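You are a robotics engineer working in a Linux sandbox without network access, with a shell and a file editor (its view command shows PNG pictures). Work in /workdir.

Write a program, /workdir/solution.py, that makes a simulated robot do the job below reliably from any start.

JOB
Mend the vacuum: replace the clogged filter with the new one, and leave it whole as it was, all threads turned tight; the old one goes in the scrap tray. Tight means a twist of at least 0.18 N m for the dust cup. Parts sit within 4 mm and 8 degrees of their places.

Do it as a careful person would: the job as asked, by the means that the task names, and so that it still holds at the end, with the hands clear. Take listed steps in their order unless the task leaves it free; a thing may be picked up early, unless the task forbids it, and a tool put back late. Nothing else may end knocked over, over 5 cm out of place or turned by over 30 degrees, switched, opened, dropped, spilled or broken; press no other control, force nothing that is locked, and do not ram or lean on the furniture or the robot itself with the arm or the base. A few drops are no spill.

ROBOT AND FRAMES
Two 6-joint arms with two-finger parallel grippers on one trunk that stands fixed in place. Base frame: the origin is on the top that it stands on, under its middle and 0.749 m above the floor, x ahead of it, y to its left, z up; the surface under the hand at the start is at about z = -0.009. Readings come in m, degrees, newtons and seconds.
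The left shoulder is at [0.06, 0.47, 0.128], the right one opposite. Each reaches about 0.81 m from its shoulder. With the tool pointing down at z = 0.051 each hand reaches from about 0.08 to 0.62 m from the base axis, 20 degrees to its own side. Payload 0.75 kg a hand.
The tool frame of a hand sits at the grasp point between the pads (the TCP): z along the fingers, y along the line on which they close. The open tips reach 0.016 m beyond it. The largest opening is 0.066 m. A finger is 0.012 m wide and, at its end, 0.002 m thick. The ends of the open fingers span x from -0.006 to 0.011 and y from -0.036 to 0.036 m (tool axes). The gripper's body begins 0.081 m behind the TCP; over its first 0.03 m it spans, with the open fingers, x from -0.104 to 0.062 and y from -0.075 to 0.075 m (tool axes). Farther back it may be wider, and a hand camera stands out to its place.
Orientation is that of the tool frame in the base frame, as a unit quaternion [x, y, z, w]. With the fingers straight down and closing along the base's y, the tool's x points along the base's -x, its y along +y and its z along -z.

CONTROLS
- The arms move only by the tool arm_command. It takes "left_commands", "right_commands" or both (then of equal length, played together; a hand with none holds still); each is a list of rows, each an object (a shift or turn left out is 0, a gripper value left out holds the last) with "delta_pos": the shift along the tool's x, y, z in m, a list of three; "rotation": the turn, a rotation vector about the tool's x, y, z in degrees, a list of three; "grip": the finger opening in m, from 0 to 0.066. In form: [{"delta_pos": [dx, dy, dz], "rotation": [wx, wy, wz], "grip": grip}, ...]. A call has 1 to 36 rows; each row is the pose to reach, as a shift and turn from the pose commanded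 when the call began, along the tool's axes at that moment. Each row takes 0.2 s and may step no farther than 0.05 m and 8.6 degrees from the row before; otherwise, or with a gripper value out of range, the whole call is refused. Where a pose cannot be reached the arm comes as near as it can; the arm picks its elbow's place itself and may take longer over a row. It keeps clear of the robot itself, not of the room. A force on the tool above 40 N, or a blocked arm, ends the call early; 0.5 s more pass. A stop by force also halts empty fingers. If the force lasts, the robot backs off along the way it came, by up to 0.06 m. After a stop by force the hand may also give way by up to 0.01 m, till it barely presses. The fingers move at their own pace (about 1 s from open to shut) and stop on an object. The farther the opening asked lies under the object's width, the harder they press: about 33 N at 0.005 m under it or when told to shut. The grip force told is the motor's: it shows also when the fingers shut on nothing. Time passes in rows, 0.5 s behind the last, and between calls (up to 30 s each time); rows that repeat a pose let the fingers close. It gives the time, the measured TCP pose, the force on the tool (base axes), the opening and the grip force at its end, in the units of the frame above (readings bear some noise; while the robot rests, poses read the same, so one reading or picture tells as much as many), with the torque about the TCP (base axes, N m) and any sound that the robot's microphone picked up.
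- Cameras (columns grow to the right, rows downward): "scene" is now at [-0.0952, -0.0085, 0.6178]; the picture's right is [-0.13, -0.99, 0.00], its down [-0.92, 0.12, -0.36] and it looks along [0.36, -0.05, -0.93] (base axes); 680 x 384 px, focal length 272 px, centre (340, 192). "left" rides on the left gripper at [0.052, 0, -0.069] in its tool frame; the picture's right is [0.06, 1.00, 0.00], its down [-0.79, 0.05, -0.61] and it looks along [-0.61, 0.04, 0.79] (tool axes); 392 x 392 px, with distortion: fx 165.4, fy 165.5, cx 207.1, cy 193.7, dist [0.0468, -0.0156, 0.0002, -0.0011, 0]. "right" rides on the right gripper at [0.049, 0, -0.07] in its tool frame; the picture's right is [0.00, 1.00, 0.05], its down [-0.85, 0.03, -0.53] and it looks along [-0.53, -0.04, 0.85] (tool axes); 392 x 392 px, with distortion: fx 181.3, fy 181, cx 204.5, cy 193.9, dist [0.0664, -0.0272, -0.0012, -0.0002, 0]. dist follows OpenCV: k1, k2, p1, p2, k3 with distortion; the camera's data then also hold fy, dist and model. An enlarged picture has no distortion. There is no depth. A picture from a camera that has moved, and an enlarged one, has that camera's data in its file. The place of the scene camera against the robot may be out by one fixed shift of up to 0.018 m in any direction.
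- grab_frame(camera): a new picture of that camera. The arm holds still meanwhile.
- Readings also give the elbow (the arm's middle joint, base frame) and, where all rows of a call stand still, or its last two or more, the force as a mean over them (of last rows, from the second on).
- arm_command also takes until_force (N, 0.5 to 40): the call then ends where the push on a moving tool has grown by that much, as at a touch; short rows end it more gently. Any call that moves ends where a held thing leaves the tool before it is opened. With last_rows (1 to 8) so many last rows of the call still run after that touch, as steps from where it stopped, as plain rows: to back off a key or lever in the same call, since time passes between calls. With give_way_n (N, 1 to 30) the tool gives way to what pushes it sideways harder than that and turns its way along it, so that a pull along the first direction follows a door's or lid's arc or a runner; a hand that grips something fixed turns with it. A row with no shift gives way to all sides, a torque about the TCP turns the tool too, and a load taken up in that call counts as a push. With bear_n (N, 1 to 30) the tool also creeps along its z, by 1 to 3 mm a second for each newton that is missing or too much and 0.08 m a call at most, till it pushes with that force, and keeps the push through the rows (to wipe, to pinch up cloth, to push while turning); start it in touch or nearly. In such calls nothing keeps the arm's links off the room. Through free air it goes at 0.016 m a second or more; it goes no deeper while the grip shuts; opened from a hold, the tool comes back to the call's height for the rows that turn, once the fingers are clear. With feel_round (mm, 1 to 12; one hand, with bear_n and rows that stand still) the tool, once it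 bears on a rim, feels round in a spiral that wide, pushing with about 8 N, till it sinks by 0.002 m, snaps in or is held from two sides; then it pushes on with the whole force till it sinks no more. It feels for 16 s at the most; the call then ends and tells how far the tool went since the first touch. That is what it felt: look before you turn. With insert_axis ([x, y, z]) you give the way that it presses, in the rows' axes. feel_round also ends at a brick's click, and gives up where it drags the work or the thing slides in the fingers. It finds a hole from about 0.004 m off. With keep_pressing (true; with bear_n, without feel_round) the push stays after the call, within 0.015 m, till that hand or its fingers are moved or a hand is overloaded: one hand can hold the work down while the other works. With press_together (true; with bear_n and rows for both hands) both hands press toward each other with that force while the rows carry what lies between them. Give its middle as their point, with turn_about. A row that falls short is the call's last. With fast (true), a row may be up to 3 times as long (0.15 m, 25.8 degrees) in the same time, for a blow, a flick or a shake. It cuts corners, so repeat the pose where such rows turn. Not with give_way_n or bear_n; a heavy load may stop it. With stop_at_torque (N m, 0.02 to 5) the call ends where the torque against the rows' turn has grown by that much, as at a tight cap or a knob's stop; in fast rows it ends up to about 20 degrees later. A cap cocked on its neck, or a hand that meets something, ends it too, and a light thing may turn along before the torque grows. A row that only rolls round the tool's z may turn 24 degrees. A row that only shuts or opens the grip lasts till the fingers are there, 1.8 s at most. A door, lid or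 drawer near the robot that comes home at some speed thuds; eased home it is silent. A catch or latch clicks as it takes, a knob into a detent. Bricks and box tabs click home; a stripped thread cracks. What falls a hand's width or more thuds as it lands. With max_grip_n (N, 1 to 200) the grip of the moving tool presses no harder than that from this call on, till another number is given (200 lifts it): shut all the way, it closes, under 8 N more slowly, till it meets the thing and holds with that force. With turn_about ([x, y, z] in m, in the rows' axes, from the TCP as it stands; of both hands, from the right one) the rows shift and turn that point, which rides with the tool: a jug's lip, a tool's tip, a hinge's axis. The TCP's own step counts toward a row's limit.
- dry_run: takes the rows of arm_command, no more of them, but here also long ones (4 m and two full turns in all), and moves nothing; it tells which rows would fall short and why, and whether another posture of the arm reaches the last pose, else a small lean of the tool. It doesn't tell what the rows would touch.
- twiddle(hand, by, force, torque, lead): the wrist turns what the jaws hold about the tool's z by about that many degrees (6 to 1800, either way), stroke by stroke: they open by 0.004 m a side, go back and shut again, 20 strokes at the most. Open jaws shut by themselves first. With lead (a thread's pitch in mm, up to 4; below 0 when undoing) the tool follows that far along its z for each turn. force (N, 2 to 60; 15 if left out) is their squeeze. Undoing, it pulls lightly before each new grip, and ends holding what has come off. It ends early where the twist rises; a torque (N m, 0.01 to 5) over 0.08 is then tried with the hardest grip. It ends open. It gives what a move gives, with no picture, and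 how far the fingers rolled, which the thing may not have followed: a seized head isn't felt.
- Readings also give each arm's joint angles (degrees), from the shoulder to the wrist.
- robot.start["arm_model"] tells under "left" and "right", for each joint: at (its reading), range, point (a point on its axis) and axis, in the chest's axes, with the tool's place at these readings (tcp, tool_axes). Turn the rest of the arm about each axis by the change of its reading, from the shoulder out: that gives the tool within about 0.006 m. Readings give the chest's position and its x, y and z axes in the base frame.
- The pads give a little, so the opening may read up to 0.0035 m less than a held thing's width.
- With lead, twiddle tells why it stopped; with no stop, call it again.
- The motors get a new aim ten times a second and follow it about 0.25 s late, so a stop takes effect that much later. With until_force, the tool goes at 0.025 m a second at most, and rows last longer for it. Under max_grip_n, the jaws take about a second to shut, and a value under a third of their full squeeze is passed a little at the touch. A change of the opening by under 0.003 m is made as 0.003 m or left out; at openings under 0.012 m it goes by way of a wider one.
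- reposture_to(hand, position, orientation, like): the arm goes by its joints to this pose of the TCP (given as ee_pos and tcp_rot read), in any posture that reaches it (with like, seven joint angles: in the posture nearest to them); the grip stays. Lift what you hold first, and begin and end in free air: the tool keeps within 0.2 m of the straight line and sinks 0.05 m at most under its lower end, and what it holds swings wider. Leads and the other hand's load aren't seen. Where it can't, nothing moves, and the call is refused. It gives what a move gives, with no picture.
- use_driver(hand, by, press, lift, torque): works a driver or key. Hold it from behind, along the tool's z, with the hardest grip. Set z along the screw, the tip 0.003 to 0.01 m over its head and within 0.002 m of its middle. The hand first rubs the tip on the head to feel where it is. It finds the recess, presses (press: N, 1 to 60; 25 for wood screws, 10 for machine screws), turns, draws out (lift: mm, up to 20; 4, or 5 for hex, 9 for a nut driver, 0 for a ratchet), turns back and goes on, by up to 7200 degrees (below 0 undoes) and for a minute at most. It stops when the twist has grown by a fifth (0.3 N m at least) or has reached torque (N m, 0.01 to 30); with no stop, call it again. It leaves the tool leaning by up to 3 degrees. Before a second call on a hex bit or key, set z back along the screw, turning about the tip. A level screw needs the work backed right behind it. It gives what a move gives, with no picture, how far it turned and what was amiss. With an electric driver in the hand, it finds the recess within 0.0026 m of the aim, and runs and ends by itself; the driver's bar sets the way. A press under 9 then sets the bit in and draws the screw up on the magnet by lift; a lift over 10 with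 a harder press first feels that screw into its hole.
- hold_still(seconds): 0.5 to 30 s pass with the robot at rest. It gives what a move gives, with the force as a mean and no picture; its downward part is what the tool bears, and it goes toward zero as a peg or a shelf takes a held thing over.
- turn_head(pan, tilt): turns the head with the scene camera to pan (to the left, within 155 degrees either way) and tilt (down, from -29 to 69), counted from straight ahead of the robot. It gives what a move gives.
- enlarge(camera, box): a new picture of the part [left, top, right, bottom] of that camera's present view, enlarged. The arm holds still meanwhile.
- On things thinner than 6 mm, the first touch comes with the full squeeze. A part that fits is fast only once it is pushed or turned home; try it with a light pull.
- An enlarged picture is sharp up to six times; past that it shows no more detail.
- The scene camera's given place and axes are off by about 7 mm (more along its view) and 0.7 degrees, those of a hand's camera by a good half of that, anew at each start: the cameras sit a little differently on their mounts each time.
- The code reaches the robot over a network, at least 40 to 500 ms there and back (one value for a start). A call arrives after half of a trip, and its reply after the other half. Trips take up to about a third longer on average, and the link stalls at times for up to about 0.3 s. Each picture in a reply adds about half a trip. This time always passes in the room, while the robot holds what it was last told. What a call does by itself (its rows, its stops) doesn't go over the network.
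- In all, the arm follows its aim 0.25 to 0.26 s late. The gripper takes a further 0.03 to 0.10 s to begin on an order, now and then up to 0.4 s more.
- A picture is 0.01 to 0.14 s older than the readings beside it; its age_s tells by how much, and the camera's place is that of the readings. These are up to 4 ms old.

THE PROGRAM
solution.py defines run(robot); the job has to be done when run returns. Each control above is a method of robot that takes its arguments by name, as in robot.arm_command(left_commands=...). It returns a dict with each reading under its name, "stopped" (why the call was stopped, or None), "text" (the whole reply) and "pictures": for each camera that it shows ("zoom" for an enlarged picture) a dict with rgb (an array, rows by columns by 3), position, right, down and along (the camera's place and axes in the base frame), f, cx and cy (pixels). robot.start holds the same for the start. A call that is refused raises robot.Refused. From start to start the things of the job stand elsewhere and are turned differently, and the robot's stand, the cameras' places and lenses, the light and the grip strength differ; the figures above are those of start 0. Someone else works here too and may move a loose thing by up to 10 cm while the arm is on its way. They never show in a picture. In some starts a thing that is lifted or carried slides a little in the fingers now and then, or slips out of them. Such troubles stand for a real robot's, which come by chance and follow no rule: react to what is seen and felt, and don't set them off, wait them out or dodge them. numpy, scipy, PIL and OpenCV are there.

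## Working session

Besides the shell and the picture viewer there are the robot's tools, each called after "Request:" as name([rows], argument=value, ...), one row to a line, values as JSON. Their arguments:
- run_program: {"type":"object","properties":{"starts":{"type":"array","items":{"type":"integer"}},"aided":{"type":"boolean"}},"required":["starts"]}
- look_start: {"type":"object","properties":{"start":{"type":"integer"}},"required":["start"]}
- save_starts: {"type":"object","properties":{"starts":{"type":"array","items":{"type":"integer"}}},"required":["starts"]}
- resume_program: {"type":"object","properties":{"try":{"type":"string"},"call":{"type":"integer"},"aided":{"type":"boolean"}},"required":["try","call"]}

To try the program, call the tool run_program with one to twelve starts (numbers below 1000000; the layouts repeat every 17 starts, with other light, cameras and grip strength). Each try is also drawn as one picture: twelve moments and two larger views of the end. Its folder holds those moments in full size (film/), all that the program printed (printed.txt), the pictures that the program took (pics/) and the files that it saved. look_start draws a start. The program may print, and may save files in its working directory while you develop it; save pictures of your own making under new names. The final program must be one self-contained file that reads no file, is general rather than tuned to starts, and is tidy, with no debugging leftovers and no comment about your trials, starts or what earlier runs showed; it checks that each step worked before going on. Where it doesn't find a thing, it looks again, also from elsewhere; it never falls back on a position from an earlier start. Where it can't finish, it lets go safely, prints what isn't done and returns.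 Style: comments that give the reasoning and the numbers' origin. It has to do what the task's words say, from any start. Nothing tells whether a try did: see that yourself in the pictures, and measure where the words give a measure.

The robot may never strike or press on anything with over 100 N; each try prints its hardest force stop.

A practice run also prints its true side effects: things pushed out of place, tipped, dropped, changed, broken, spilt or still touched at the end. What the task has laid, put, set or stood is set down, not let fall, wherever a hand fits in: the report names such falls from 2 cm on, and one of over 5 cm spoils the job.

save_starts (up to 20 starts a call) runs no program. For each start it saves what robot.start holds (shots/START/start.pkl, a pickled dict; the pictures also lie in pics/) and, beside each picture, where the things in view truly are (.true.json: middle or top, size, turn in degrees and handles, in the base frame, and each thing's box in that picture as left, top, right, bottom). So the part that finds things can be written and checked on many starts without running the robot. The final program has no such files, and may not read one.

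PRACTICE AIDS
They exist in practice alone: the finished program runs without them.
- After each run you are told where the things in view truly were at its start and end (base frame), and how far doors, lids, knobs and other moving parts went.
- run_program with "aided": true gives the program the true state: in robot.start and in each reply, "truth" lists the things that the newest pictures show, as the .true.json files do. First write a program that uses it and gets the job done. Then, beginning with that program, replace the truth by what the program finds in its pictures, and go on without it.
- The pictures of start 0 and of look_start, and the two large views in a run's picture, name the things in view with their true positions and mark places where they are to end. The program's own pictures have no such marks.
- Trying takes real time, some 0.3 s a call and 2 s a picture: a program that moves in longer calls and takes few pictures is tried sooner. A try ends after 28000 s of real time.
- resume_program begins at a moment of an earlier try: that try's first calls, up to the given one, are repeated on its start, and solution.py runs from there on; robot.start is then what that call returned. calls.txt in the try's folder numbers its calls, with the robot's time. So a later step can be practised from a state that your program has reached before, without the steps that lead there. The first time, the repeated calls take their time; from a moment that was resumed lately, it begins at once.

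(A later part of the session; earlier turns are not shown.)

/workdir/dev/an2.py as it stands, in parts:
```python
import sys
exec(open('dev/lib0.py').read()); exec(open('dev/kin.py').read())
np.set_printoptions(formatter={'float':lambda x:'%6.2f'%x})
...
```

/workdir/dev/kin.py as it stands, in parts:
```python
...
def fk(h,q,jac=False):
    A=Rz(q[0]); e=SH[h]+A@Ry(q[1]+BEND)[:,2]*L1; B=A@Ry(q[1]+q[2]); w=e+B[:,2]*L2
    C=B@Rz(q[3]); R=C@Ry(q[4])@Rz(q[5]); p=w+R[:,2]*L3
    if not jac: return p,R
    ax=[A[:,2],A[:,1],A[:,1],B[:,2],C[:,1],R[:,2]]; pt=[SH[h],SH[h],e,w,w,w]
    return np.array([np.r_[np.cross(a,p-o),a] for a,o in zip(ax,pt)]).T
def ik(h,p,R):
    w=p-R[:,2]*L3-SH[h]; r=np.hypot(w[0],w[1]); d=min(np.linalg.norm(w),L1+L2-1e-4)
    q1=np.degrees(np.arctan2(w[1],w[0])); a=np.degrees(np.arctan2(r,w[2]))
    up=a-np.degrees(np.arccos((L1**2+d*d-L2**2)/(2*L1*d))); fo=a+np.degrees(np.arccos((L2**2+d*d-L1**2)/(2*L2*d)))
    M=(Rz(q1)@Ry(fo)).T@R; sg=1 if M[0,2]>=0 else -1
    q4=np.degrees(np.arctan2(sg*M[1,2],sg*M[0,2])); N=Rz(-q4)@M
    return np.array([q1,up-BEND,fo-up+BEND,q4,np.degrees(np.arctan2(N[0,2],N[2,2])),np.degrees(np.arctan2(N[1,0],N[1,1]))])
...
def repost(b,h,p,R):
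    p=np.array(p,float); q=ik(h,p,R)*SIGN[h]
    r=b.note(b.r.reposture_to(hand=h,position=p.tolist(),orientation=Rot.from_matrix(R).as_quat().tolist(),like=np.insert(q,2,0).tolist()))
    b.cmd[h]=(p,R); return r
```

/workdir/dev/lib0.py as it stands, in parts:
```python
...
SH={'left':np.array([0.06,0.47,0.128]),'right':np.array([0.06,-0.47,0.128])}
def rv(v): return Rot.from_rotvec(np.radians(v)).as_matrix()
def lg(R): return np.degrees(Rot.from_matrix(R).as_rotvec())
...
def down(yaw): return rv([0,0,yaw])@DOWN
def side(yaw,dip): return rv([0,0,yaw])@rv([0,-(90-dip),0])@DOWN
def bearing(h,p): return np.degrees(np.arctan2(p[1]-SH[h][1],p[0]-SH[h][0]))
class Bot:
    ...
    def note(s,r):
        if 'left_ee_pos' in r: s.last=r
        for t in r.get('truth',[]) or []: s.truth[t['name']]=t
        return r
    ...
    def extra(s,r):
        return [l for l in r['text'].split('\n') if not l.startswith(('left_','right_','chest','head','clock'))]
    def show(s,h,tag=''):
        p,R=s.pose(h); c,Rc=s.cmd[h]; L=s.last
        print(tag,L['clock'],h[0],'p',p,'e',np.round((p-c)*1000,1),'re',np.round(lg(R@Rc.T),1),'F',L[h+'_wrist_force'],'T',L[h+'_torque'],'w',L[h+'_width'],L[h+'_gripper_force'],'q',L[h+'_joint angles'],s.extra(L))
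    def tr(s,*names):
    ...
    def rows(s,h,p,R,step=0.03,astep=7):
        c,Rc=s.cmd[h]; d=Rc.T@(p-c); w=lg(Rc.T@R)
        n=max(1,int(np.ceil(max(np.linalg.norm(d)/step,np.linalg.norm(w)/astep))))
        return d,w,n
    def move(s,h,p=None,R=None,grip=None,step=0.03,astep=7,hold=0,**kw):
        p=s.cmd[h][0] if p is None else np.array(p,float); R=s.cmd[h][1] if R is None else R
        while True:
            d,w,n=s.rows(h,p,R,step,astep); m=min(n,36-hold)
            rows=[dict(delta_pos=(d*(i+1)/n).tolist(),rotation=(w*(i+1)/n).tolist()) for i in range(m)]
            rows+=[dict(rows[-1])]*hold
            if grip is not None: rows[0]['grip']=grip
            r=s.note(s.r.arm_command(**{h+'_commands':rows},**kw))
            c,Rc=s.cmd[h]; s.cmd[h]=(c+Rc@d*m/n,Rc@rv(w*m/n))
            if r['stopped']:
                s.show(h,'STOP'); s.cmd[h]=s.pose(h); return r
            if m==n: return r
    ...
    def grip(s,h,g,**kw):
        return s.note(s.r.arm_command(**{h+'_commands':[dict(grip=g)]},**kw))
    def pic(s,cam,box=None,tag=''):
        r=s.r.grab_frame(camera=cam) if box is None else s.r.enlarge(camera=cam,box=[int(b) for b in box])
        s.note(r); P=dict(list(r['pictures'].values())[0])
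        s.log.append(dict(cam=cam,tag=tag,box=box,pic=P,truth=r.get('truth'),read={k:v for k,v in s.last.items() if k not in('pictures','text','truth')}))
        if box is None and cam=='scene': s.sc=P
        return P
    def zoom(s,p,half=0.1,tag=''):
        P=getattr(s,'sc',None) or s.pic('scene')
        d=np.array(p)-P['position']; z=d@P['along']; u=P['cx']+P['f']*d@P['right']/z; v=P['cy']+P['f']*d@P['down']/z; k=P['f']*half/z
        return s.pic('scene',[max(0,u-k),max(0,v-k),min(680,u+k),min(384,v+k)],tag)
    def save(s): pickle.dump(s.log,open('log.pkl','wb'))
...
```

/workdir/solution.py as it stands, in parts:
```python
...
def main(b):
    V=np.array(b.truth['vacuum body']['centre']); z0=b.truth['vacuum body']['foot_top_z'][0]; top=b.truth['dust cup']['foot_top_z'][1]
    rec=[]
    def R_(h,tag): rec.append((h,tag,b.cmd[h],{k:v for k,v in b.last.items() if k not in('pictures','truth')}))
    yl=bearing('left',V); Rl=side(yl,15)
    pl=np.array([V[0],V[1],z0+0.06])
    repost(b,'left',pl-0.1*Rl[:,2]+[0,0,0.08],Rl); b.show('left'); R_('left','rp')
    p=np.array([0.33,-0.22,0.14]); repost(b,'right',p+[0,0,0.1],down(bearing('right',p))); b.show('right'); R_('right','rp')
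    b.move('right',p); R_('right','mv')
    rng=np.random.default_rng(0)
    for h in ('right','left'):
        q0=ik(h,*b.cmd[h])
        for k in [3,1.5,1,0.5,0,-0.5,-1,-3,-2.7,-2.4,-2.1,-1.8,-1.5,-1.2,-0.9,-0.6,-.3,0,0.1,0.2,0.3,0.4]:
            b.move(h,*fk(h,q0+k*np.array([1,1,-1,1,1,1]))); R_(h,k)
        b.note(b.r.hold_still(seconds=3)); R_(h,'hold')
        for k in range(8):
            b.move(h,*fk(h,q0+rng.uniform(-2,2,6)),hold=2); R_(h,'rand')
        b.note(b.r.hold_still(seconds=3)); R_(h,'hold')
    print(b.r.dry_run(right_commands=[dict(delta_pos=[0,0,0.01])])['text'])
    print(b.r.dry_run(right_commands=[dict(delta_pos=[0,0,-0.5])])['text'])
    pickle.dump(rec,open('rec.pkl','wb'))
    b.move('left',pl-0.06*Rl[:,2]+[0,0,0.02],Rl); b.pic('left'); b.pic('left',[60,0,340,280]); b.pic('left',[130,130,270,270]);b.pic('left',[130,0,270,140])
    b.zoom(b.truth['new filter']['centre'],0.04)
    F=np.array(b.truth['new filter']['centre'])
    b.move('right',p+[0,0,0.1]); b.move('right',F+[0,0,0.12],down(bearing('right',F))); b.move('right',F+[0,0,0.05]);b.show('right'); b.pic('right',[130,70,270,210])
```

View /workdir/pics/a.png

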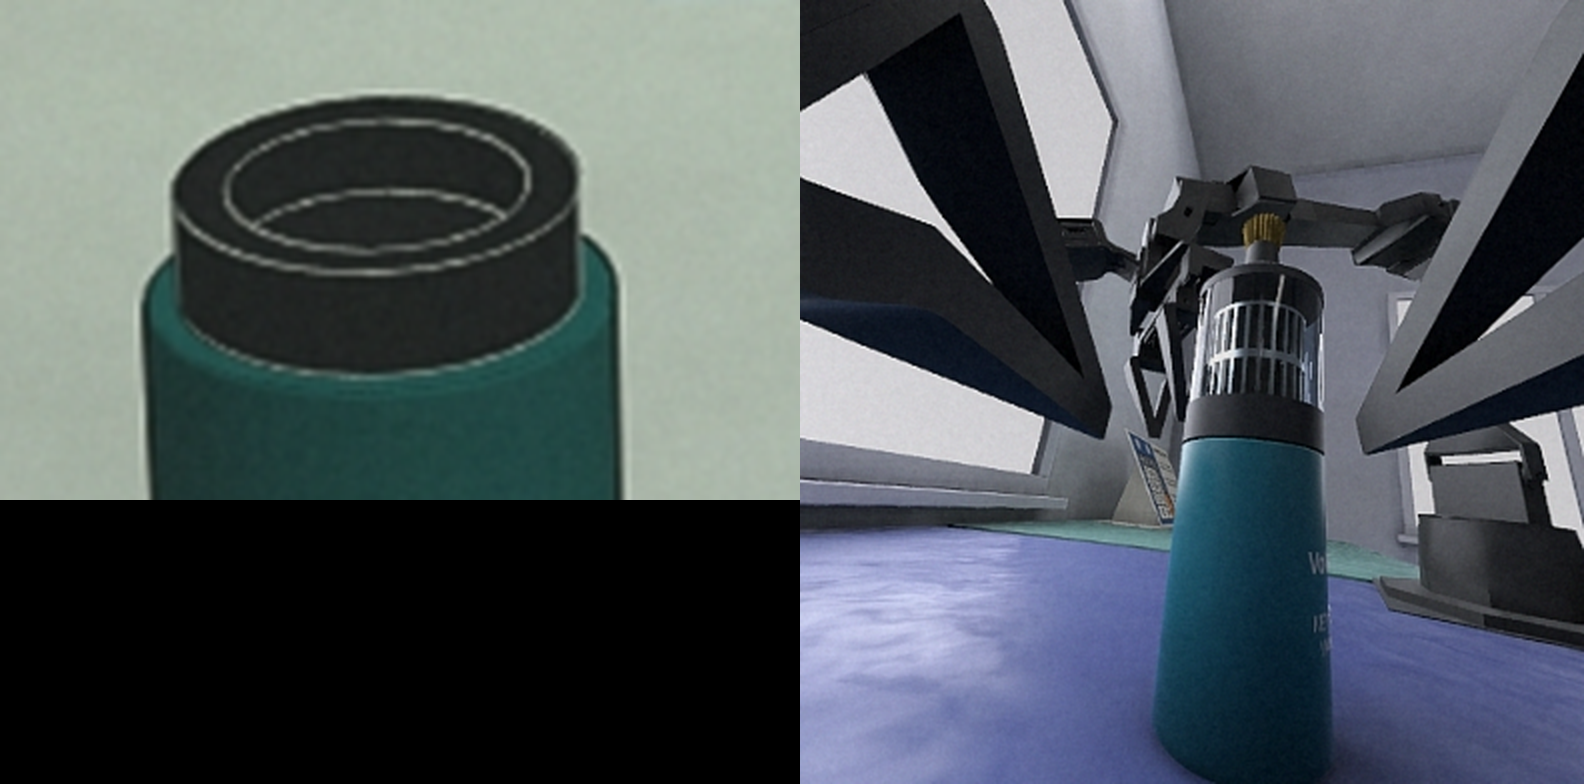

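```bash
cd /workdir; cat > dev/vis.py <<'E'
import cv2
def unit(v): return np.asarray(v,float)/np.linalg.norm(v)
class View:
    def __init__(s,P):
        s.rgb=np.asarray(P['rgb']); s.C=np.array(P['position'],float)
        u,_,vt=np.linalg.svd(np.array([P['right'],P['down'],P['along']],float)); s.M=u@vt
        s.f=P['f']; s.c=np.array([P['cx'],P['cy']])-0.5
        s.img=cv2.GaussianBlur(np.sqrt(s.rgb.astype(np.float32)+8)*16,(0,0),1.0)
    def px(s,P):
        d=(np.asarray(P)-s.C)@s.M.T
        return s.c+s.f*d[...,:2]/np.maximum(d[...,2:],1e-3)
    def ray(s,uv):
        d=np.concatenate([(np.asarray(uv,float)-s.c)/s.f,np.ones(np.shape(uv)[:-1]+(1,))],-1)@s.M
        return d/np.linalg.norm(d,axis=-1,keepdims=True)
    def at(s,uv,img=None):
        uv=np.asarray(uv,np.float32); m=uv.reshape(uv.shape[0],-1,2)
        return cv2.remap(s.img if img is None else img,m,None,cv2.INTER_LINEAR,borderMode=cv2.BORDER_REPLICATE).reshape(uv.shape[:-1]+(-1,))
def outline(v,sh,o,a,k,n=90):
    """rows: r,z,angle,kind(0 ring,1 wall),id"""
    c=(v.C-o)/(k*1e-3); cz=c@a; cr=np.linalg.norm(c-cz*a)
    out=[]
    for i,(r,z) in enumerate(sh['rings']):
        m=max(24,int(n*r/26)); out+=[(r,z,t,0,i) for t in (np.arange(m)+.5)*2*np.pi/m]
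    for i,(r,z0,z1) in enumerate(sh['walls']):
        if cr>r*1.05:
            out+=[(r,z,sg,1,100+i) for z in np.arange(z0,z1,2.0) for sg in(-1,1)]
    S=np.array(out); t=np.where(S[:,3]>0,S[:,2]*np.arccos(np.minimum(S[:,0]/cr,1)),S[:,2])
    p=np.c_[S[:,0]*np.cos(t),S[:,0]*np.sin(t),S[:,1]]; d=np.array([cr,0,cz])-p; d/=np.linalg.norm(d,axis=1,keepdims=True)
    q=p[:,None]+d[:,None]*np.geomspace(1.5,200,60)[None,:,None]; pr=np.array(sh['solid'],float)
    hid=(np.hypot(q[...,0],q[...,1])<np.interp(q[...,2],pr[:,1],pr[:,0],left=0,right=0)-0.15).any(1)
    return S[~hid]
def place(v,S,o,a,k):
    c=v.C-o; e1=c-(c@a)*a; cr=np.linalg.norm(e1); e1/=cr; e2=np.cross(a,e1); r=S[:,:1]*k*1e-3
    t=np.where(S[:,3:4]>0,S[:,2:3]*np.arccos(np.minimum(r/cr,1)),S[:,2:3])
    P=o+S[:,1:2]*k*1e-3*a+r*(np.cos(t)*e1+np.sin(t)*e2)
    T=np.where(S[:,3:4]>0,a*S[:,2:3],-np.sin(t)*e1+np.cos(t)*e2)
    uv=v.px(P); d=v.px(P+1e-4*T)-uv; d/=np.linalg.norm(d,axis=1,keepdims=True)+1e-12
    return P,uv,np.c_[-d[:,1],d[:,0]]
def edges(v,uv,nr,w):
    t=np.arange(-int(w)-2,int(w)+3); tg=np.c_[nr[:,1],-nr[:,0]]
    I=sum(v.at(uv[:,None]+nr[:,None]*t[None,:,None]+tg[:,None]*j) for j in(-3,-1.5,0,1.5,3))/5
    g=np.linalg.norm(I[:,2:]-I[:,:-2],axis=2)/2; t=t[2:-2]; m=g[:,1:-1]
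    peak=(m>=g[:,:-2])&(m>=g[:,2:]); sc=peak*m/(m+4)*np.exp(-0.5*(t/(0.7*w))**2); j=sc.argmax(1); i=np.arange(len(uv))
    a,b,c=g[i,j],g[i,j+1],g[i,j+2]
    return t[j]+np.clip(0.5*(a-c)/np.minimum(a-2*b+c,-1e-6),-.5,.5),peak[i,j]*b*b/(b*b+4)
def fit(v,sh,o,a,k,ws=(20,14,10,7,5,4,3,3,2),tilt=5,mask=None):
    o=np.array(o,float); a0=a=unit(a); zc=np.mean([z for r,z in sh['rings']])*k*1e-3
    for w in ws:
        S=outline(v,sh,o,a,k); P,uv,nr=place(v,S,o,a,k); H,W=v.rgb.shape[:2]
        ok=(uv>3).all(1)&(uv[:,0]<W-4)&(uv[:,1]<H-4)
        if mask is not None: ok&=mask(P)
        S,uv,nr=S[ok],uv[ok],nr[ok]; d,wt=edges(v,uv,nr,w)
        e1=unit(np.cross(a,[1,0.1,0])); e2=np.cross(a,e1)
        def ap(x):
            b=unit(a+np.radians(x[3])*e1+np.radians(x[4])*e2); return o+x[:3]*1e-3+(a-b)*zc,b
        J=np.array([((place(v,S,*ap(np.eye(5)[i]*.01),k)[1]-uv)*nr).sum(1)/.01 for i in range(5)]).T
        x=np.zeros(5); sg=max(0.5,w/4); pr=np.diag([1e-3,1e-3,1e-3,1/tilt**2,1/tilt**2]); x0=np.r_[0,0,0,np.degrees([(a0-a)@e1,(a0-a)@e2])]
        for it in range(6):
            r=d-J@x; ww=wt/(1+(r/(sg*(2 if it<2 else 1)))**2)**2/sg**2/10; Hs=J.T@(J*ww[:,None])+pr; x=np.linalg.solve(Hs,J.T@(ww*d)+pr@x0)
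        o,a=ap(x)
    r=d-J@x
    return dict(o=o,a=a,S=S,r=r,wt=wt,uv=uv,nr=nr,d=d,q=np.mean(wt*(abs(r)<1.2)),cov=np.linalg.inv(Hs))
def draw(v,fs,z=2):
    im=cv2.resize((255*(v.rgb/255.)**0.7).astype(np.uint8),None,fx=z,fy=z,interpolation=cv2.INTER_CUBIC)
    for f in fs:
        for uv,n,d,r,w in zip(f['uv'],f['nr'],f['d'],f['r'],f['wt']):
            p=(uv+n*(d-r)+.5)*z-.5; cv2.circle(im,(int(round(p[0])),int(round(p[1]))),1,(0,255,0) if abs(r)<1.2 and w>.4 else (255,0,0),-1)
    return im
VAC=dict(solid=[(25,0),(26,1.5),(26,144),(7.5,158),(6.5,170),(8.5,182)],rings=[(25.7,1),(26,80),(26,95),(26,141),(26,144),(8.5,182)],walls=[(26,4,78),(26,82,140)])
E
cat > dev/an3.py <<'E'
import sys,json
exec(open('dev/lib0.py').read()); exec(open('dev/kin.py').read()); exec(open('dev/vis.py').read())
from PIL import Image
def load(f):
    P=json.load(open(f[:-4]+'.json')); P['rgb']=np.array(Image.open(f).convert('RGB')); return View(P)
v=load('runs/003_start10/pics/005_zoom.png'); k=1.04; o=np.array([0.321,-0.26,-0.005]); Z=np.array([0,0,1.])
top=o+Z*0.182*k; o+=v.C+v.ray([430,66])*np.linalg.norm(top-v.C)-top
sh=dict(VAC,rings=[(26,80),(8.5,182),(25.7,1)])
f=fit(v,sh,o,Z,k,tilt=0.3); print(f['o'],f['a'],f['q'])
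def unwrap(v,f,k):
    o,a=f['o'],f['a']; e1=v.C-o; e1=unit(e1-a*(e1@a)); e2=np.cross(a,e1)
    z=np.arange(190,-6,-.2)[:,None,None]*k*1e-3; t=np.linspace(-1.3,1.3,300)[None,:,None]
    A=v.at(v.px(o+z*a+0.026*k*(np.cos(t)*e1+np.sin(t)*e2)),v.rgb); B=v.at(v.px(o+z*a+t/1.3*0.03*k*e2),v.rgb)
    im=np.ascontiguousarray((255*(np.hstack([A,B])/255.)**.6).astype(np.uint8))
    for zz in range(0,190,10):
        y=int((190-zz)*5); cv2.line(im,(140,y),(160,y),(255,0,0)); cv2.putText(im,str(zz),(162,y+4),0,.4,(255,255,0)); cv2.line(im,(445,y),(455,y),(255,0,0))
    return im
i1=unwrap(v,f,k)
v=load('runs/005_start4/pics/088_zoom.png'); o=np.array([0.232,-0.108,-0.001]); p=o+Z*0.08*k; o+=v.C+v.ray([146,215])*np.linalg.norm(p-v.C)-p
f=fit(v,dict(VAC,rings=[(26,80.3),(26,95)]),o,Z,k); print(f['o'],f['a'],f['q'])
Image.fromarray(np.hstack([i1,unwrap(v,f,k)])).save('pics/a.png')
E
python3 dev/an3.py
```

```text
[ 0.3214 -0.2527 -0.0116] [-0.0049 -0.0105  0.9999] 0.86363673
[ 0.2222 -0.1093 -0.002 ] [-0.0429  0.0033  0.9991] 0.7268609
```

View /workdir/pics/a.png

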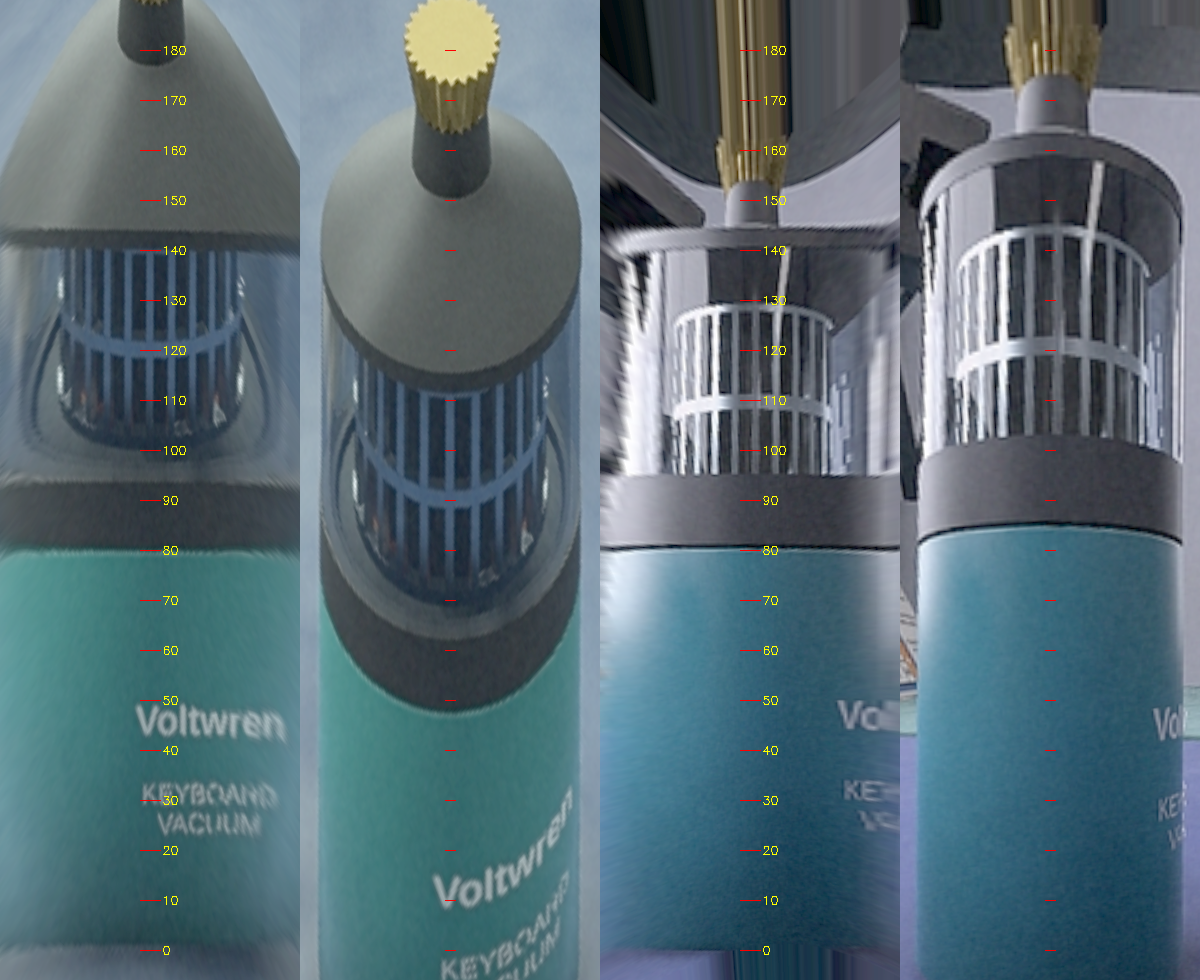

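```bash
cd /workdir; sed -i '/^VAC=/d' dev/vis.py; cat >> dev/vis.py <<'E'
Z=np.array([0,0,1.])
VAC=dict(solid=[(25,0),(26,1.5),(26,144),(8,160),(7,171),(9,182)],rings=[(25.8,2),(26,80),(26,94),(26,141),(26,144),(9,182)],walls=[(26,4,78),(26,82,140)])
def blobs(mask,amin=4):
    n,lab,st,ce=cv2.connectedComponentsWithStats(mask.astype(np.uint8))
    return [np.argwhere(lab==i)[:,::-1].astype(float) for i in 1+np.argsort(-st[1:,4]) if st[i,4]>=amin]
def hsv(v):
    return cv2.cvtColor(cv2.GaussianBlur(v.rgb.astype(np.float32)/255,(0,0),.8),cv2.COLOR_RGB2HSV).transpose(2,0,1)
def top_fit(v,k):
    h,s,b=hsv(v); B=blobs((h>25)&(h<70)&(s>.3)&(b>.45))[0]
    d=v.ray(B.mean(0)); cs=d@v.M[2]; dist=0.009*k*v.f/np.sqrt(len(B)/np.pi*cs**3/abs(d[2]))
    o=v.C+d*dist-Z*.182*k
    f=fit(v,dict(VAC,rings=[(9,182)],walls=[]),o,Z,k,ws=(10,6,4),tilt=.01)
    f=fit(v,dict(VAC,rings=[(9,182),(26,144)],walls=[]),f['o'],Z,k,ws=(25,20,14,10,6,4),tilt=3)
    return fit(v,VAC,f['o'],f['a'],k,ws=(8,6,5,4,3,3,2))
def side_fit(v,o,k):
    f=fit(v,dict(VAC,rings=[(26,80),(25.8,2)],walls=[(26,4,92)]),o,Z,k,ws=(40,30,20,14,10,6),tilt=3)
    return fit(v,VAC,f['o'],f['a'],k,ws=(6,5,4,3,3,2))
E
cat > dev/an3.py <<'E'
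import sys,json
exec(open('dev/lib0.py').read()); exec(open('dev/kin.py').read()); exec(open('dev/vis.py').read())
from PIL import Image
ims=[]
for e in pickle.load(open('runs/004_start16/log.pkl','rb')):
    if e['cam']=='right' and e['box']:
        v=View(e['pic']); t=time.time(); f=top_fit(v,.98); L=e['read']; R=Rot.from_quat(L['right_tcp_rot']).as_matrix()
        print(L['right_joint angles'][-1],'off',(f['o']+f['a']*.14-[.298,-.003,.137])*1000,'tilt',np.degrees(f['a'][:2]),'q %.2f'%f['q'],np.sqrt(np.diag(f['cov'])),'%.2f'%(time.time()-t)); ims.append(draw(v,[f],3)[100:700,300:750])
Image.fromarray(np.hstack(ims[-3:])).save('pics/a.png')
E
python3 dev/an3.py
```

```text
-0.2 off [-0.0581 -3.3531 -5.4322] tilt [-0.8578  1.5586] q 0.84 [0.1061 0.1069 0.485  0.1146 0.1269] 0.04
-0.2 off [ 0.0501 -3.5904 -5.4041] tilt [-0.8307  1.6254] q 0.86 [0.1074 0.1085 0.4763 0.1183 0.1292] 0.04
-0.2 off [ 0.0266 -3.7323 -5.2486] tilt [-0.8852  1.6236] q 0.84 [0.1046 0.1039 0.4724 0.1116 0.1276] 0.04
-0.2 off [-0.0191 -3.6339 -5.131 ] tilt [-0.8006  1.5786] q 0.85 [0.1071 0.1069 0.4772 0.1117 0.1238] 0.04
90.1 off [  2.0763   0.3737 -10.8474] tilt [-1.3412  1.2594] q 0.87 [0.1238 0.1009 0.482  0.1179 0.1143] 0.04
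-0.2 off [ 0.019  -3.5609 -5.2403] tilt [-0.8789  1.6205] q 0.86 [0.1041 0.1075 0.4753 0.1171 0.1259] 0.04
-90.4 off [ 3.3456 -5.4255 -2.7497] tilt [-1.5912  2.002 ] q 0.86 [0.1087 0.0856 0.47   0.1057 0.11  ] 0.04
```

View /workdir/pics/a.png

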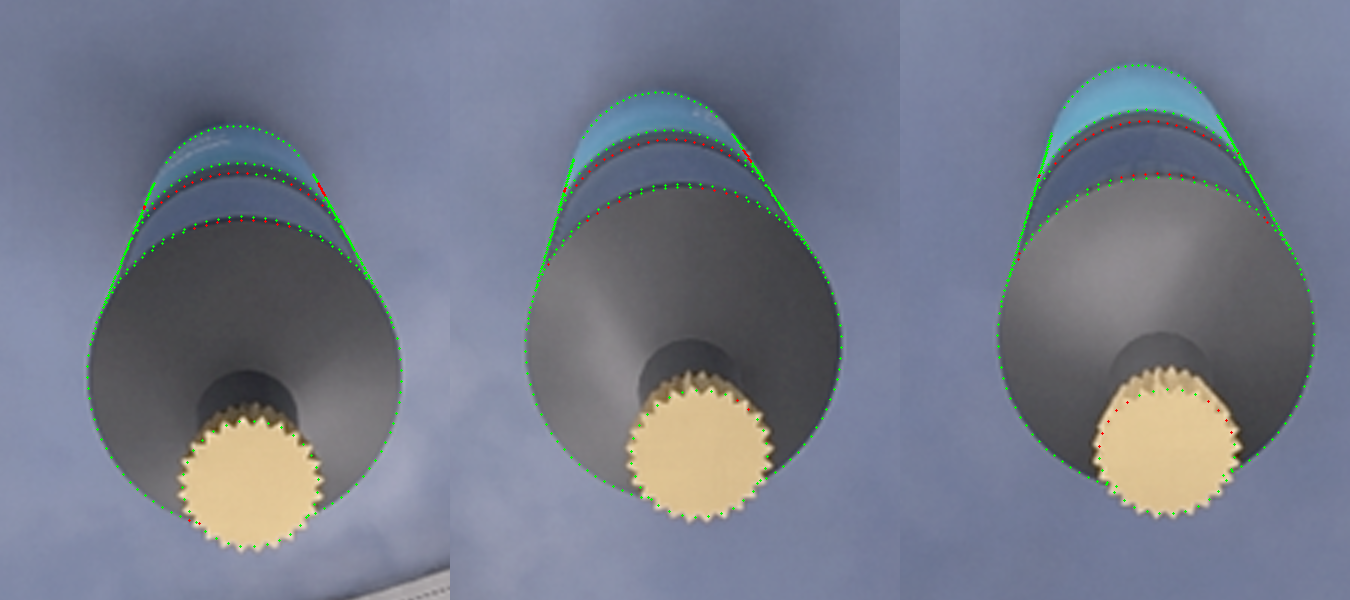

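```bash
cd /workdir; cat > dev/arm.py <<'E'
class Arm:
    def __init__(s,b,h):
        s.b=b; s.h=h; s.lead=np.array([[-.17,-2.0,-.75,-.22,-.52,-.15],[.17,-.05,.1,.22,.1,.15]]); s.qc=ik(h,*b.cmd[h])
    def pose(s): return s.b.pose(s.h)
    def q(s): return ik(s.h,*s.pose())
    def jump(s,p,R):
        qc=ik(s.h,np.array(p,float),R)+s.lead.mean(0); r=repost(s.b,s.h,*fk(s.h,qc)); s.qc=qc; return r
    def sync(s): return s.jump(*s.pose())
    def send(s,qs,grip=None,**kw):
        for i in range(0,len(qs),36):
            c,Rc=fk(s.h,s.qc); rows=[]
            for q in qs[i:i+36]:
                p,R=fk(s.h,q); rows.append(dict(delta_pos=(Rc.T@(p-c)).tolist(),rotation=lg(Rc.T@R).tolist()))
            if grip is not None: rows[0]['grip']=grip
            r=s.b.note(s.b.r.arm_command(**{s.h+'_commands':rows},**kw)); s.qc=q; s.b.cmd[s.h]=(p,R)
            if r['stopped'] or 'out of reach' in r['text']:
                s.show('STOP'); s.qc=s.q()+s.lead.mean(0); s.b.cmd[s.h]=fk(s.h,s.qc); break
        return r
    def go(s,p=None,R=None,step=0.02,astep=6,hold=0,**kw):
        p0,R0=s.pose(); p=p0 if p is None else np.array(p,float); R=R0 if R is None else R; s.goal=(p,R)
        w=lg(R0.T@R); n=max(2,int(np.ceil(max(np.linalg.norm(p-p0)/step,np.linalg.norm(w)/astep))))
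        ts=np.r_[np.arange(1,n)/n,1-.35/n,1-.1/n,1]; q=s.q(); e=s.qc-q; qs=[]
        for t in ts:
            qn=ik(s.h,p0+t*(p-p0),R0@rv(w*t)); d=qn-q; q=qn
            e=e+(np.where(d>0,s.lead[1],s.lead[0])-e)*np.minimum(abs(d)/0.04,1); qs.append(q+e)
        return s.send(qs+qs[-1:]*hold,**kw)
    def show(s,tag=''):
        p,R=s.pose(); c,Rc=getattr(s,'goal',(p,R)); L=s.b.last; h=s.h
        print(tag,L['clock'],h[0],np.round(p*1000,1),'e',np.round((p-c)*1000,1),np.round(lg(R@Rc.T),1),'lead',np.round(s.qc-s.q(),2),'F',L[h+'_wrist_force'],'T',L[h+'_torque'],'w',L[h+'_width'],L[h+'_gripper_force'],*[l for l in s.b.extra(L) if 'joints allow' not in l])
    def look(s,p,half,tag=''):
        P=s.b.r.start['pictures'][s.h]; S=s.b.r.start; R0=Rot.from_quat(S[s.h+'_tcp_rot']).as_matrix(); a,R=s.pose()
        w=R0@R.T@(np.array(p)-a)+S[s.h+'_ee_pos']; v=View(P); u=v.px(w); k=min(195,v.f*half/((w-v.C)@v.M[2])); u=np.clip(u,k,391-k)
        return View(s.b.pic(s.h,[u[0]-k,u[1]-k,u[0]+k,u[1]+k],tag))
def scale(b):
    T=b.truth; return (T['vacuum body']['size'][2]+T['dust cup']['size'][2]+T['steel filter cage']['size'][2])/.2371
E
cat > dev/e3.py <<'E'
def main(b):
    V=np.array(b.truth['vacuum body']['centre']); V[2]=b.truth['vacuum body']['foot_top_z'][0]; k=scale(b)
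    W=Arm(b,'right'); y=bearing('right',V); p=V+Z*(.182*k+.035)
    W.jump(p+Z*.03,down(y))
    def m(tag):
        v=W.look(V+Z*.13,.065); f=top_fit(v,k); a,R=W.pose()
        print(tag,'e',np.round((a-W.goal[0])*1000,1),'lead',np.round(W.qc-W.q(),2),'cam',np.round(R.T@(v.C-a)*1000,1),'off',np.round((f['o']+f['a']*.14-V-Z*.14)*1000,1),'tilt',np.round(np.degrees(f['a'][:2]),2),'q %.2f'%f['q'])
    for a in (0,40,80,120,160,80,0,-40,-80,-120,-160,-80,0):
        W.go(p,down(y+a)); m(a)
    for d in ([.02,0,0],[0,0,0],[0,.02,0],[0,0,0],[0,0,.03],[0,0,0],[0,0,.002],[.002,0,.002],[.002,.002,.002],[.001,.001,.001],[0,0,0]):
        W.go(p+d,down(y)); m(d)
    W.sync(); m('sync')
E
cat dev/lib0.py dev/kin.py dev/vis.py dev/arm.py dev/e3.py > solution.py
```

```text
(no output)
```

Request:
run_program(starts=[4], aided=true)

```text
start 4: the program ran to its end; ended at 76 s after 51 calls; force stops 0; side effects: none; picture: runs/006_start4/film.png
truly, at the start (base frame, m): vacuum body middle [0.232, -0.108, 0.047], turned -89.0 degrees; new filter middle [0.371, 0.039, 0.023], turned 118.0 degrees; steel filter cage middle [0.232, -0.108, 0.118], turned -89.0 degrees; dust cup middle [0.232, -0.108, 0.137], turned -11.0 degrees; clogged filter middle [0.232, -0.108, 0.111], turned -89.0 degrees; scrap tray inside top [0.301, 0.373, 0.003], turned -76.0 degrees; vacuum leaflet middle [0.524, 0.115, 0.129], turned -80.0 degrees; scrap tray middle [0.301, 0.373, 0.013], turned -76.0 degrees
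truly, at the end (base frame, m): vacuum body middle [0.232, -0.108, 0.047], turned -89.0 degrees; new filter middle [0.371, 0.039, 0.023], turned 118.0 degrees; steel filter cage middle [0.232, -0.108, 0.118], turned -89.0 degrees; dust cup middle [0.232, -0.108, 0.137], turned -11.0 degrees; clogged filter middle [0.232, -0.108, 0.111], turned -89.0 degrees; scrap tray inside top [0.301, 0.373, 0.003], turned -76.0 degrees; vacuum leaflet middle [0.524, 0.115, 0.129], turned -80.0 degrees; scrap tray middle [0.301, 0.373, 0.013], turned -76.0 degrees
53.5   5.2 -68.5] off [ 0.1 -0.2 -0.1] tilt [-0.98 -0.29] q 0.73
-80 e [ 1.7  0.4 -1.6] lead [ 0.09 -0.16 -0.05 -0.14 -0.11  0.44] cam [ 53.6   5.4 -68.3] off [-0.1  1.3 -0.3] tilt [-1.28 -0.04] q 0.76
-120 e [-0.4  0.5  0.4] lead [ 0.09 -2.08 -0.48  0.17 -0.14  0.3 ] cam [ 53.8   5.3 -69. ] off [1.  2.3 0.1] tilt [-1.37  0.28] q 0.75
-160 e [ 1.4  0.9 -0.9] lead [-0.03 -2.03 -0.03  0.09 -0.    0.09] cam [ 53.9   5.2 -68.1] off [ 2.3  2.5 -0.3] tilt [-1.31  0.54] q 0.75
-80 e [0.3 0.5 2.1] lead [ 0.22 -1.91 -0.46 -0.23  0.05 -0.31] cam [ 53.9   5.2 -68.2] off [ 0.1  1.3 -0.2] tilt [-1.27 -0.07] q 0.76
0 e [-0.9  0.4 -1.6] lead [-0.08 -0.06 -0.34  0.    0.1  -0.3 ] cam [ 53.7   5.1 -68.6] off [ 0.9 -1.2 -0.1] tilt [-0.59 -0.2 ] q 0.75
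[0.02, 0, 0] e [-0.3  0.4 -1.1] lead [-0.3  -0.24 -0.7   0.36  0.02 -0.18] cam [ 53.7   5.3 -68.4] off [ 0.8 -0.1 -0.6] tilt [-0.65 -0.15] q 0.70
[0, 0, 0] e [-0.7  1.3 -1.2] lead [ 0.05 -2.13  0.05  0.12 -0.28  0.02] cam [ 54.5   5.3 -68.9] off [ 0.5 -1.2 -0.1] tilt [-0.58 -0.2 ] q 0.75
[0, 0.02, 0] e [ 0.8  0.4 -0.2] lead [ 0.29 -0.15 -0.65 -0.32  0.16  0.26] cam [ 53.7   5.4 -68.6] off [-0.2 -0.8 -0.2] tilt [-0.3  -0.47] q 0.80
[0, 0, 0] e [ 0.6  0.5 -0.5] lead [-0.2  -2.11  0.16 -0.06 -0.43 -0.18] cam [ 53.6   5.1 -68.4] off [ 1.1 -0.9 -0.2] tilt [-0.56 -0.21] q 0.76
[0, 0, 0.03] e [ 0.   0.  -0.1] lead [-0.01  0.01 -0.85 -0.14  0.22 -0.03] cam [ 53.8   5.1 -68.4] off [ 1.1 -0.9 -0.4] tilt [-0.58 -0.15] q 0.74
[0, 0, 0] e [ 0.9  0.5 -0.4] lead [ 0.29 -2.23  0.34 -0.28 -0.63  0.26] cam [ 53.7   5.3 -68.4] off [ 0.7 -1.1 -0.3] tilt [-0.6  -0.14] q 0.76
[0, 0, 0.002] e [ 0.7  0.1 -0.5] lead [ 0.18 -2.05 -0.77 -0.07  0.21  0.16] cam [ 53.7   5.4 -68.7] off [ 0.9 -1.  -0. ] tilt [-0.6  -0.16] q 0.76
[0.002, 0, 0.002] e [ 0.3  0.5 -0.3] lead [-0.18 -0.28 -0.5   0.26 -0.08 -0.16] cam [ 53.8   5.1 -68.6] off [ 0.9 -1.1 -0.2] tilt [-0.61 -0.18] q 0.74
[0.002, 0.002, 0.002] e [-0.2  1.8 -0.4] lead [ 0.06 -0.43 -0.31  0.17 -0.63 -0.02] cam [ 53.8   4.7 -68.4] off [ 0.9 -1.2 -0.3] tilt [-0.6  -0.24] q 0.74
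[0.001, 0.001, 0.001] e [ 0.6  0.7 -1.2] lead [-0.06 -2.17  0.11 -0.19 -0.36 -0.18] cam [ 53.8   5.3 -68.2] off [ 0.8 -1.  -0.4] tilt [-0.6  -0.19] q 0.73
[0, 0, 0] e [ 0.5  0.9 -0.8] lead [ 0.18 -2.2   0.22 -0.19 -0.44 -0.01] cam [ 53.7   5.2 -68.3] off [ 0.7 -0.9 -0.3] tilt [-0.59 -0.17] q 0.75
sync e [ 0.6  1.2 -1.3] lead [-0.04 -1.02 -0.43  0.06 -0.02 -0.03] cam [ 53.6   5.1 -68.2] off [ 0.7 -0.9 -0.5] tilt [-0.58 -0.18] q 0.76
```

```bash
cd /workdir; head -8 runs/006_start4/printed.txt | cut -c1-170; python3 - <<'E'
exec(open('dev/lib0.py').read()); exec(open('dev/kin.py').read()); exec(open('dev/vis.py').read())
for e in pickle.load(open('runs/004_start16/log.pkl','rb')):
    if e['cam']=='right' and e['box']:
        L=e['read']; R=Rot.from_quat(L['right_tcp_rot']).as_matrix(); print(R.T@(e['pic']['position']-L['right_ee_pos'])*1000)
for s in range(17):
    d=pickle.load(open(f'shots/{s}/start.pkl','rb'))
    for h in SH:
        R=Rot.from_quat(d[h+'_tcp_rot']).as_matrix(); P=d['pictures'][h]; print(s,np.round(R.T@(P['position']-d[h+'_ee_pos'])*1000,1),np.round(R.T@P['along'],2),P['f'],end=' | ')
    print()
E
```

```text
0 e [ 0.3  1.5 -1.2] lead [ 0.2  -2.32  0.3  -0.06 -0.44 -0.13] cam [ 53.7   5.2 -68.4] off [ 0.8 -1.1 -0.3] tilt [-0.57 -0.18] q 0.77
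40 e [-0.2  0.2 -1.5] lead [ 0.09 -2.03 -0.14 -0.11  0.3  -0.13] cam [ 53.7   5.1 -68.4] off [ 2.2 -1.3 -0.3] tilt [-0.51  0.1 ] q 0.71
80 e [0.1 0.6 0.6] lead [-0.22 -1.96 -0.69  0.29  0.24 -0.55] cam [ 53.8   5.2 -68.3] off [ 3.3 -0.8 -0.3] tilt [-0.54  0.42] q 0.83
120 e [-0.3 -1.6 -0.7] lead [ 0.01 -0.42 -0.38 -0.03  0.01 -0.31] cam [ 53.9   5.  -68.2] off [ 4.   0.3 -0.4] tilt [-0.76  0.66] q 0.82
160 e [ 1.5  1.7 -0.6] lead [ 0.19 -0.14 -0.74 -0.08  0.08 -0.05] cam [ 53.9   4.9 -68.5] off [ 3.3  1.6 -0.1] tilt [-1.04  0.68] q 0.81
80 e [-1.1  0.6 -0.5] lead [-0.12 -2.03 -0.1   0.02 -0.13  0.46] cam [ 54.    5.1 -68.4] off [ 3.4 -0.8 -0.2] tilt [-0.54  0.43] q 0.82
0 e [ 1.9 -0.2 -1.2] lead [ 0.03 -1.99 -0.14 -0.1  -0.1   0.34] cam [ 54.2   5.4 -68.5] off [ 0.6 -1.1 -0.1] tilt [-0.61 -0.17] q 0.76
-40 e [-0.8  0.1  2.1] lead [ 0.13 -1.21 -0.56  0.07 -0.07  0.34] cam [ 53.5   5.2 -68.5] off [ 0.1 -0.2 -0.1] tilt [-0.98 -0.29] q 0.73
[ 53.2132   2.2022 -70.8635]
[ 53.4785   1.6205 -70.9698]
[ 53.6446   1.5311 -71.1767]
[ 53.3888   1.4133 -71.3696]
[ 53.3543   2.238  -68.4494]
[ 53.6201   1.4383 -71.1409]
[ 53.3245   1.8249 -72.6092]
0 [ 52.3   1.4 -68.9] [-0.61  0.04  0.79] 165.4 | 0 [ 49.5   0.6 -68.2] [-0.53 -0.04  0.85] 181.3 | 
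1 [ 50.6  -8.  -67.8] [-0.62  0.01  0.78] 159.3 | 1 [ 46.7   0.2 -66.4] [-0.54  0.    0.84] 190.9 | 
2 [ 52.7  -2.3 -71.1] [-0.64 -0.    0.77] 184.7 | 2 [ 50.6   8.4 -71.2] [-0.58  0.01  0.82] 195.4 | 
3 [ 52.7   5.  -71. ] [-0.54  0.06  0.84] 183.3 | 3 [ 46.1   7.9 -67.7] [-0.53 -0.05  0.85] 182.2 | 
4 [ 50.3  -0.3 -72.3] [-0.57  0.04  0.82] 180.4 | 4 [ 53.7   5.3 -68.6] [-0.54  0.01  0.84] 162.7 | 
5 [ 49.7  -2.5 -69. ] [-0.64 -0.03  0.77] 187.4 | 5 [ 50.5   4.2 -69.2] [-0.62 -0.1   0.78] 146.7 | 
6 [ 50.5  -7.1 -71.3] [-0.57  0.07  0.82] 163.0 | 6 [ 55.    9.  -69.6] [-0.56 -0.04  0.83] 193.6 | 
7 [ 53.6  -6.6 -72.4] [-0.51  0.01  0.86] 161.8 | 7 [ 51.8   5.9 -68.4] [-0.62  0.03  0.79] 175.6 | 
8 [ 56.8  -6.5 -73.2] [-0.53  0.04  0.85] 190.5 | 8 [ 49.5   4.  -69.9] [-0.53  0.01  0.85] 198.1 | 
9 [ 54.4   3.6 -69.1] [-0.54  0.04  0.84] 156.2 | 9 [ 46.7   5.1 -65.9] [-0.53 -0.1   0.84] 173.2 | 
10 [ 47.1  -3.1 -71. ] [-0.51  0.03  0.86] 177.8 | 10 [ 53.2   5.5 -69. ] [-0.56  0.02  0.83] 193.6 | 
11 [ 44.3  -3.8 -67.3] [-0.61  0.03  0.79] 197.1 | 11 [ 51.7   6.1 -70.2] [-0.6  -0.07  0.8 ] 162.7 | 
12 [ 49.8   3.4 -70. ] [-0.5   0.04  0.86] 169.3 | 12 [ 48.7  -0.4 -66.6] [-0.63 -0.1   0.77] 170.5 | 
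13 [ 48.8  -3.6 -69.5] [-0.62  0.06  0.78] 182.6 | 13 [ 55.7  -1.3 -70.4] [-0.62 -0.08  0.78] 204.9 | 
14 [ 52.7  -3.6 -71.9] [-0.63  0.02  0.78] 174.5 | 14 [ 45.4   0.1 -66.4] [-0.62 -0.1   0.77] 178.7 | 
15 [ 48.9   2.4 -68.8] [-0.6   0.02  0.8 ] 167.3 | 15 [ 46.3   2.5 -66.9] [-0.63  0.02  0.78] 181.2 | 
16 [ 54.5  -6.  -71.7] [-0.58  0.06  0.81] 179.1 | 16 [ 53.4   1.3 -71.3] [-0.58 -0.02  0.81] 153.8 | 
```

```bash
cd /workdir
cat > dev/e4.py <<'E'
def align(a): 
    return Rot.align_vectors([a],[Z])[0].as_matrix()
def st(b,*names):
    print('      ',' | '.join('%s %s y%d t%s'%(n.split()[-1],np.round(np.array(b.truth[n]['centre'])*1000).astype(int),b.truth[n]['yaw'],b.truth[n]['tilt']) for n in names or ('vacuum body','dust cup')))
def main(b):
    V=np.array(b.truth['vacuum body']['centre']); V[2]=b.truth['vacuum body']['foot_top_z'][0]; k=scale(b)
    H=Arm(b,'left'); yl=bearing('left',V); Rl=side(yl,15); pl=V+Z*.058; u=rv([0,0,yl])[:,0]
    H.jump(pl-.1*u+Z*.07,Rl); H.go(pl-.07*u+Z*.01,Rl); H.show()
    v=H.look(V+Z*.065,.09,'side'); f=side_fit(v,V,k); print(f['o']-V,np.degrees(f['a']),f['q']); cv2.imwrite('side.png',draw(v,[f])[...,::-1])
    assert f['q']>.5
    pl=f['o']+f['a']*.058; Rl=align(f['a'])@side(bearing('left',pl),15)
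    H.go(pl-.045*u,Rl); H.show(); H.look(V+Z*.065,.09,'side2')
    H.go(pl-.003*u,Rl,step=.01); H.show(); H.look(V+Z*.065,.09,'side3'); st(b)
    b.grip('left',0); H.show(); st(b); H.look(V+Z*.09,.09,'held'); st(b)
    W=Arm(b,'right'); y=bearing('right',V); p=V+Z*(.182*k+.035)
    W.jump(p+Z*.03,down(y)); fs=[]
    for a in (90,-90):
        W.go(p,down(y+a)); fs.append(top_fit(W.look(V+Z*.13,.065,'top'),k))
    o=np.mean([f['o'] for f in fs],0); a=unit(np.mean([f['a'] for f in fs],0)); print(o-V,np.degrees(a))
    A=align(a); y=yl+180; pg=o+a*(.144*k-.012)
    W.go(o+a*(.182*k+.01),A@down(y-50)); W.go(pg,A@down(y-50),step=.01); W.show(); W.look(pg,.06,'pre'); b.zoom(V+Z*.12,.13); st(b)
    b.grip('right',0); W.show(); W.look(pg,.06,'cup'); st(b)
    for i in range(1,11):
        W.go(pg+a*.003*i/36,A@down(y-50+i*10)); W.show(); st(b)
    H.look(V+Z*.09,.09); b.zoom(V+Z*.12,.13); st(b)
E
cat dev/lib0.py dev/kin.py dev/vis.py dev/arm.py dev/e4.py > solution.py
```

```text
(no output)
```

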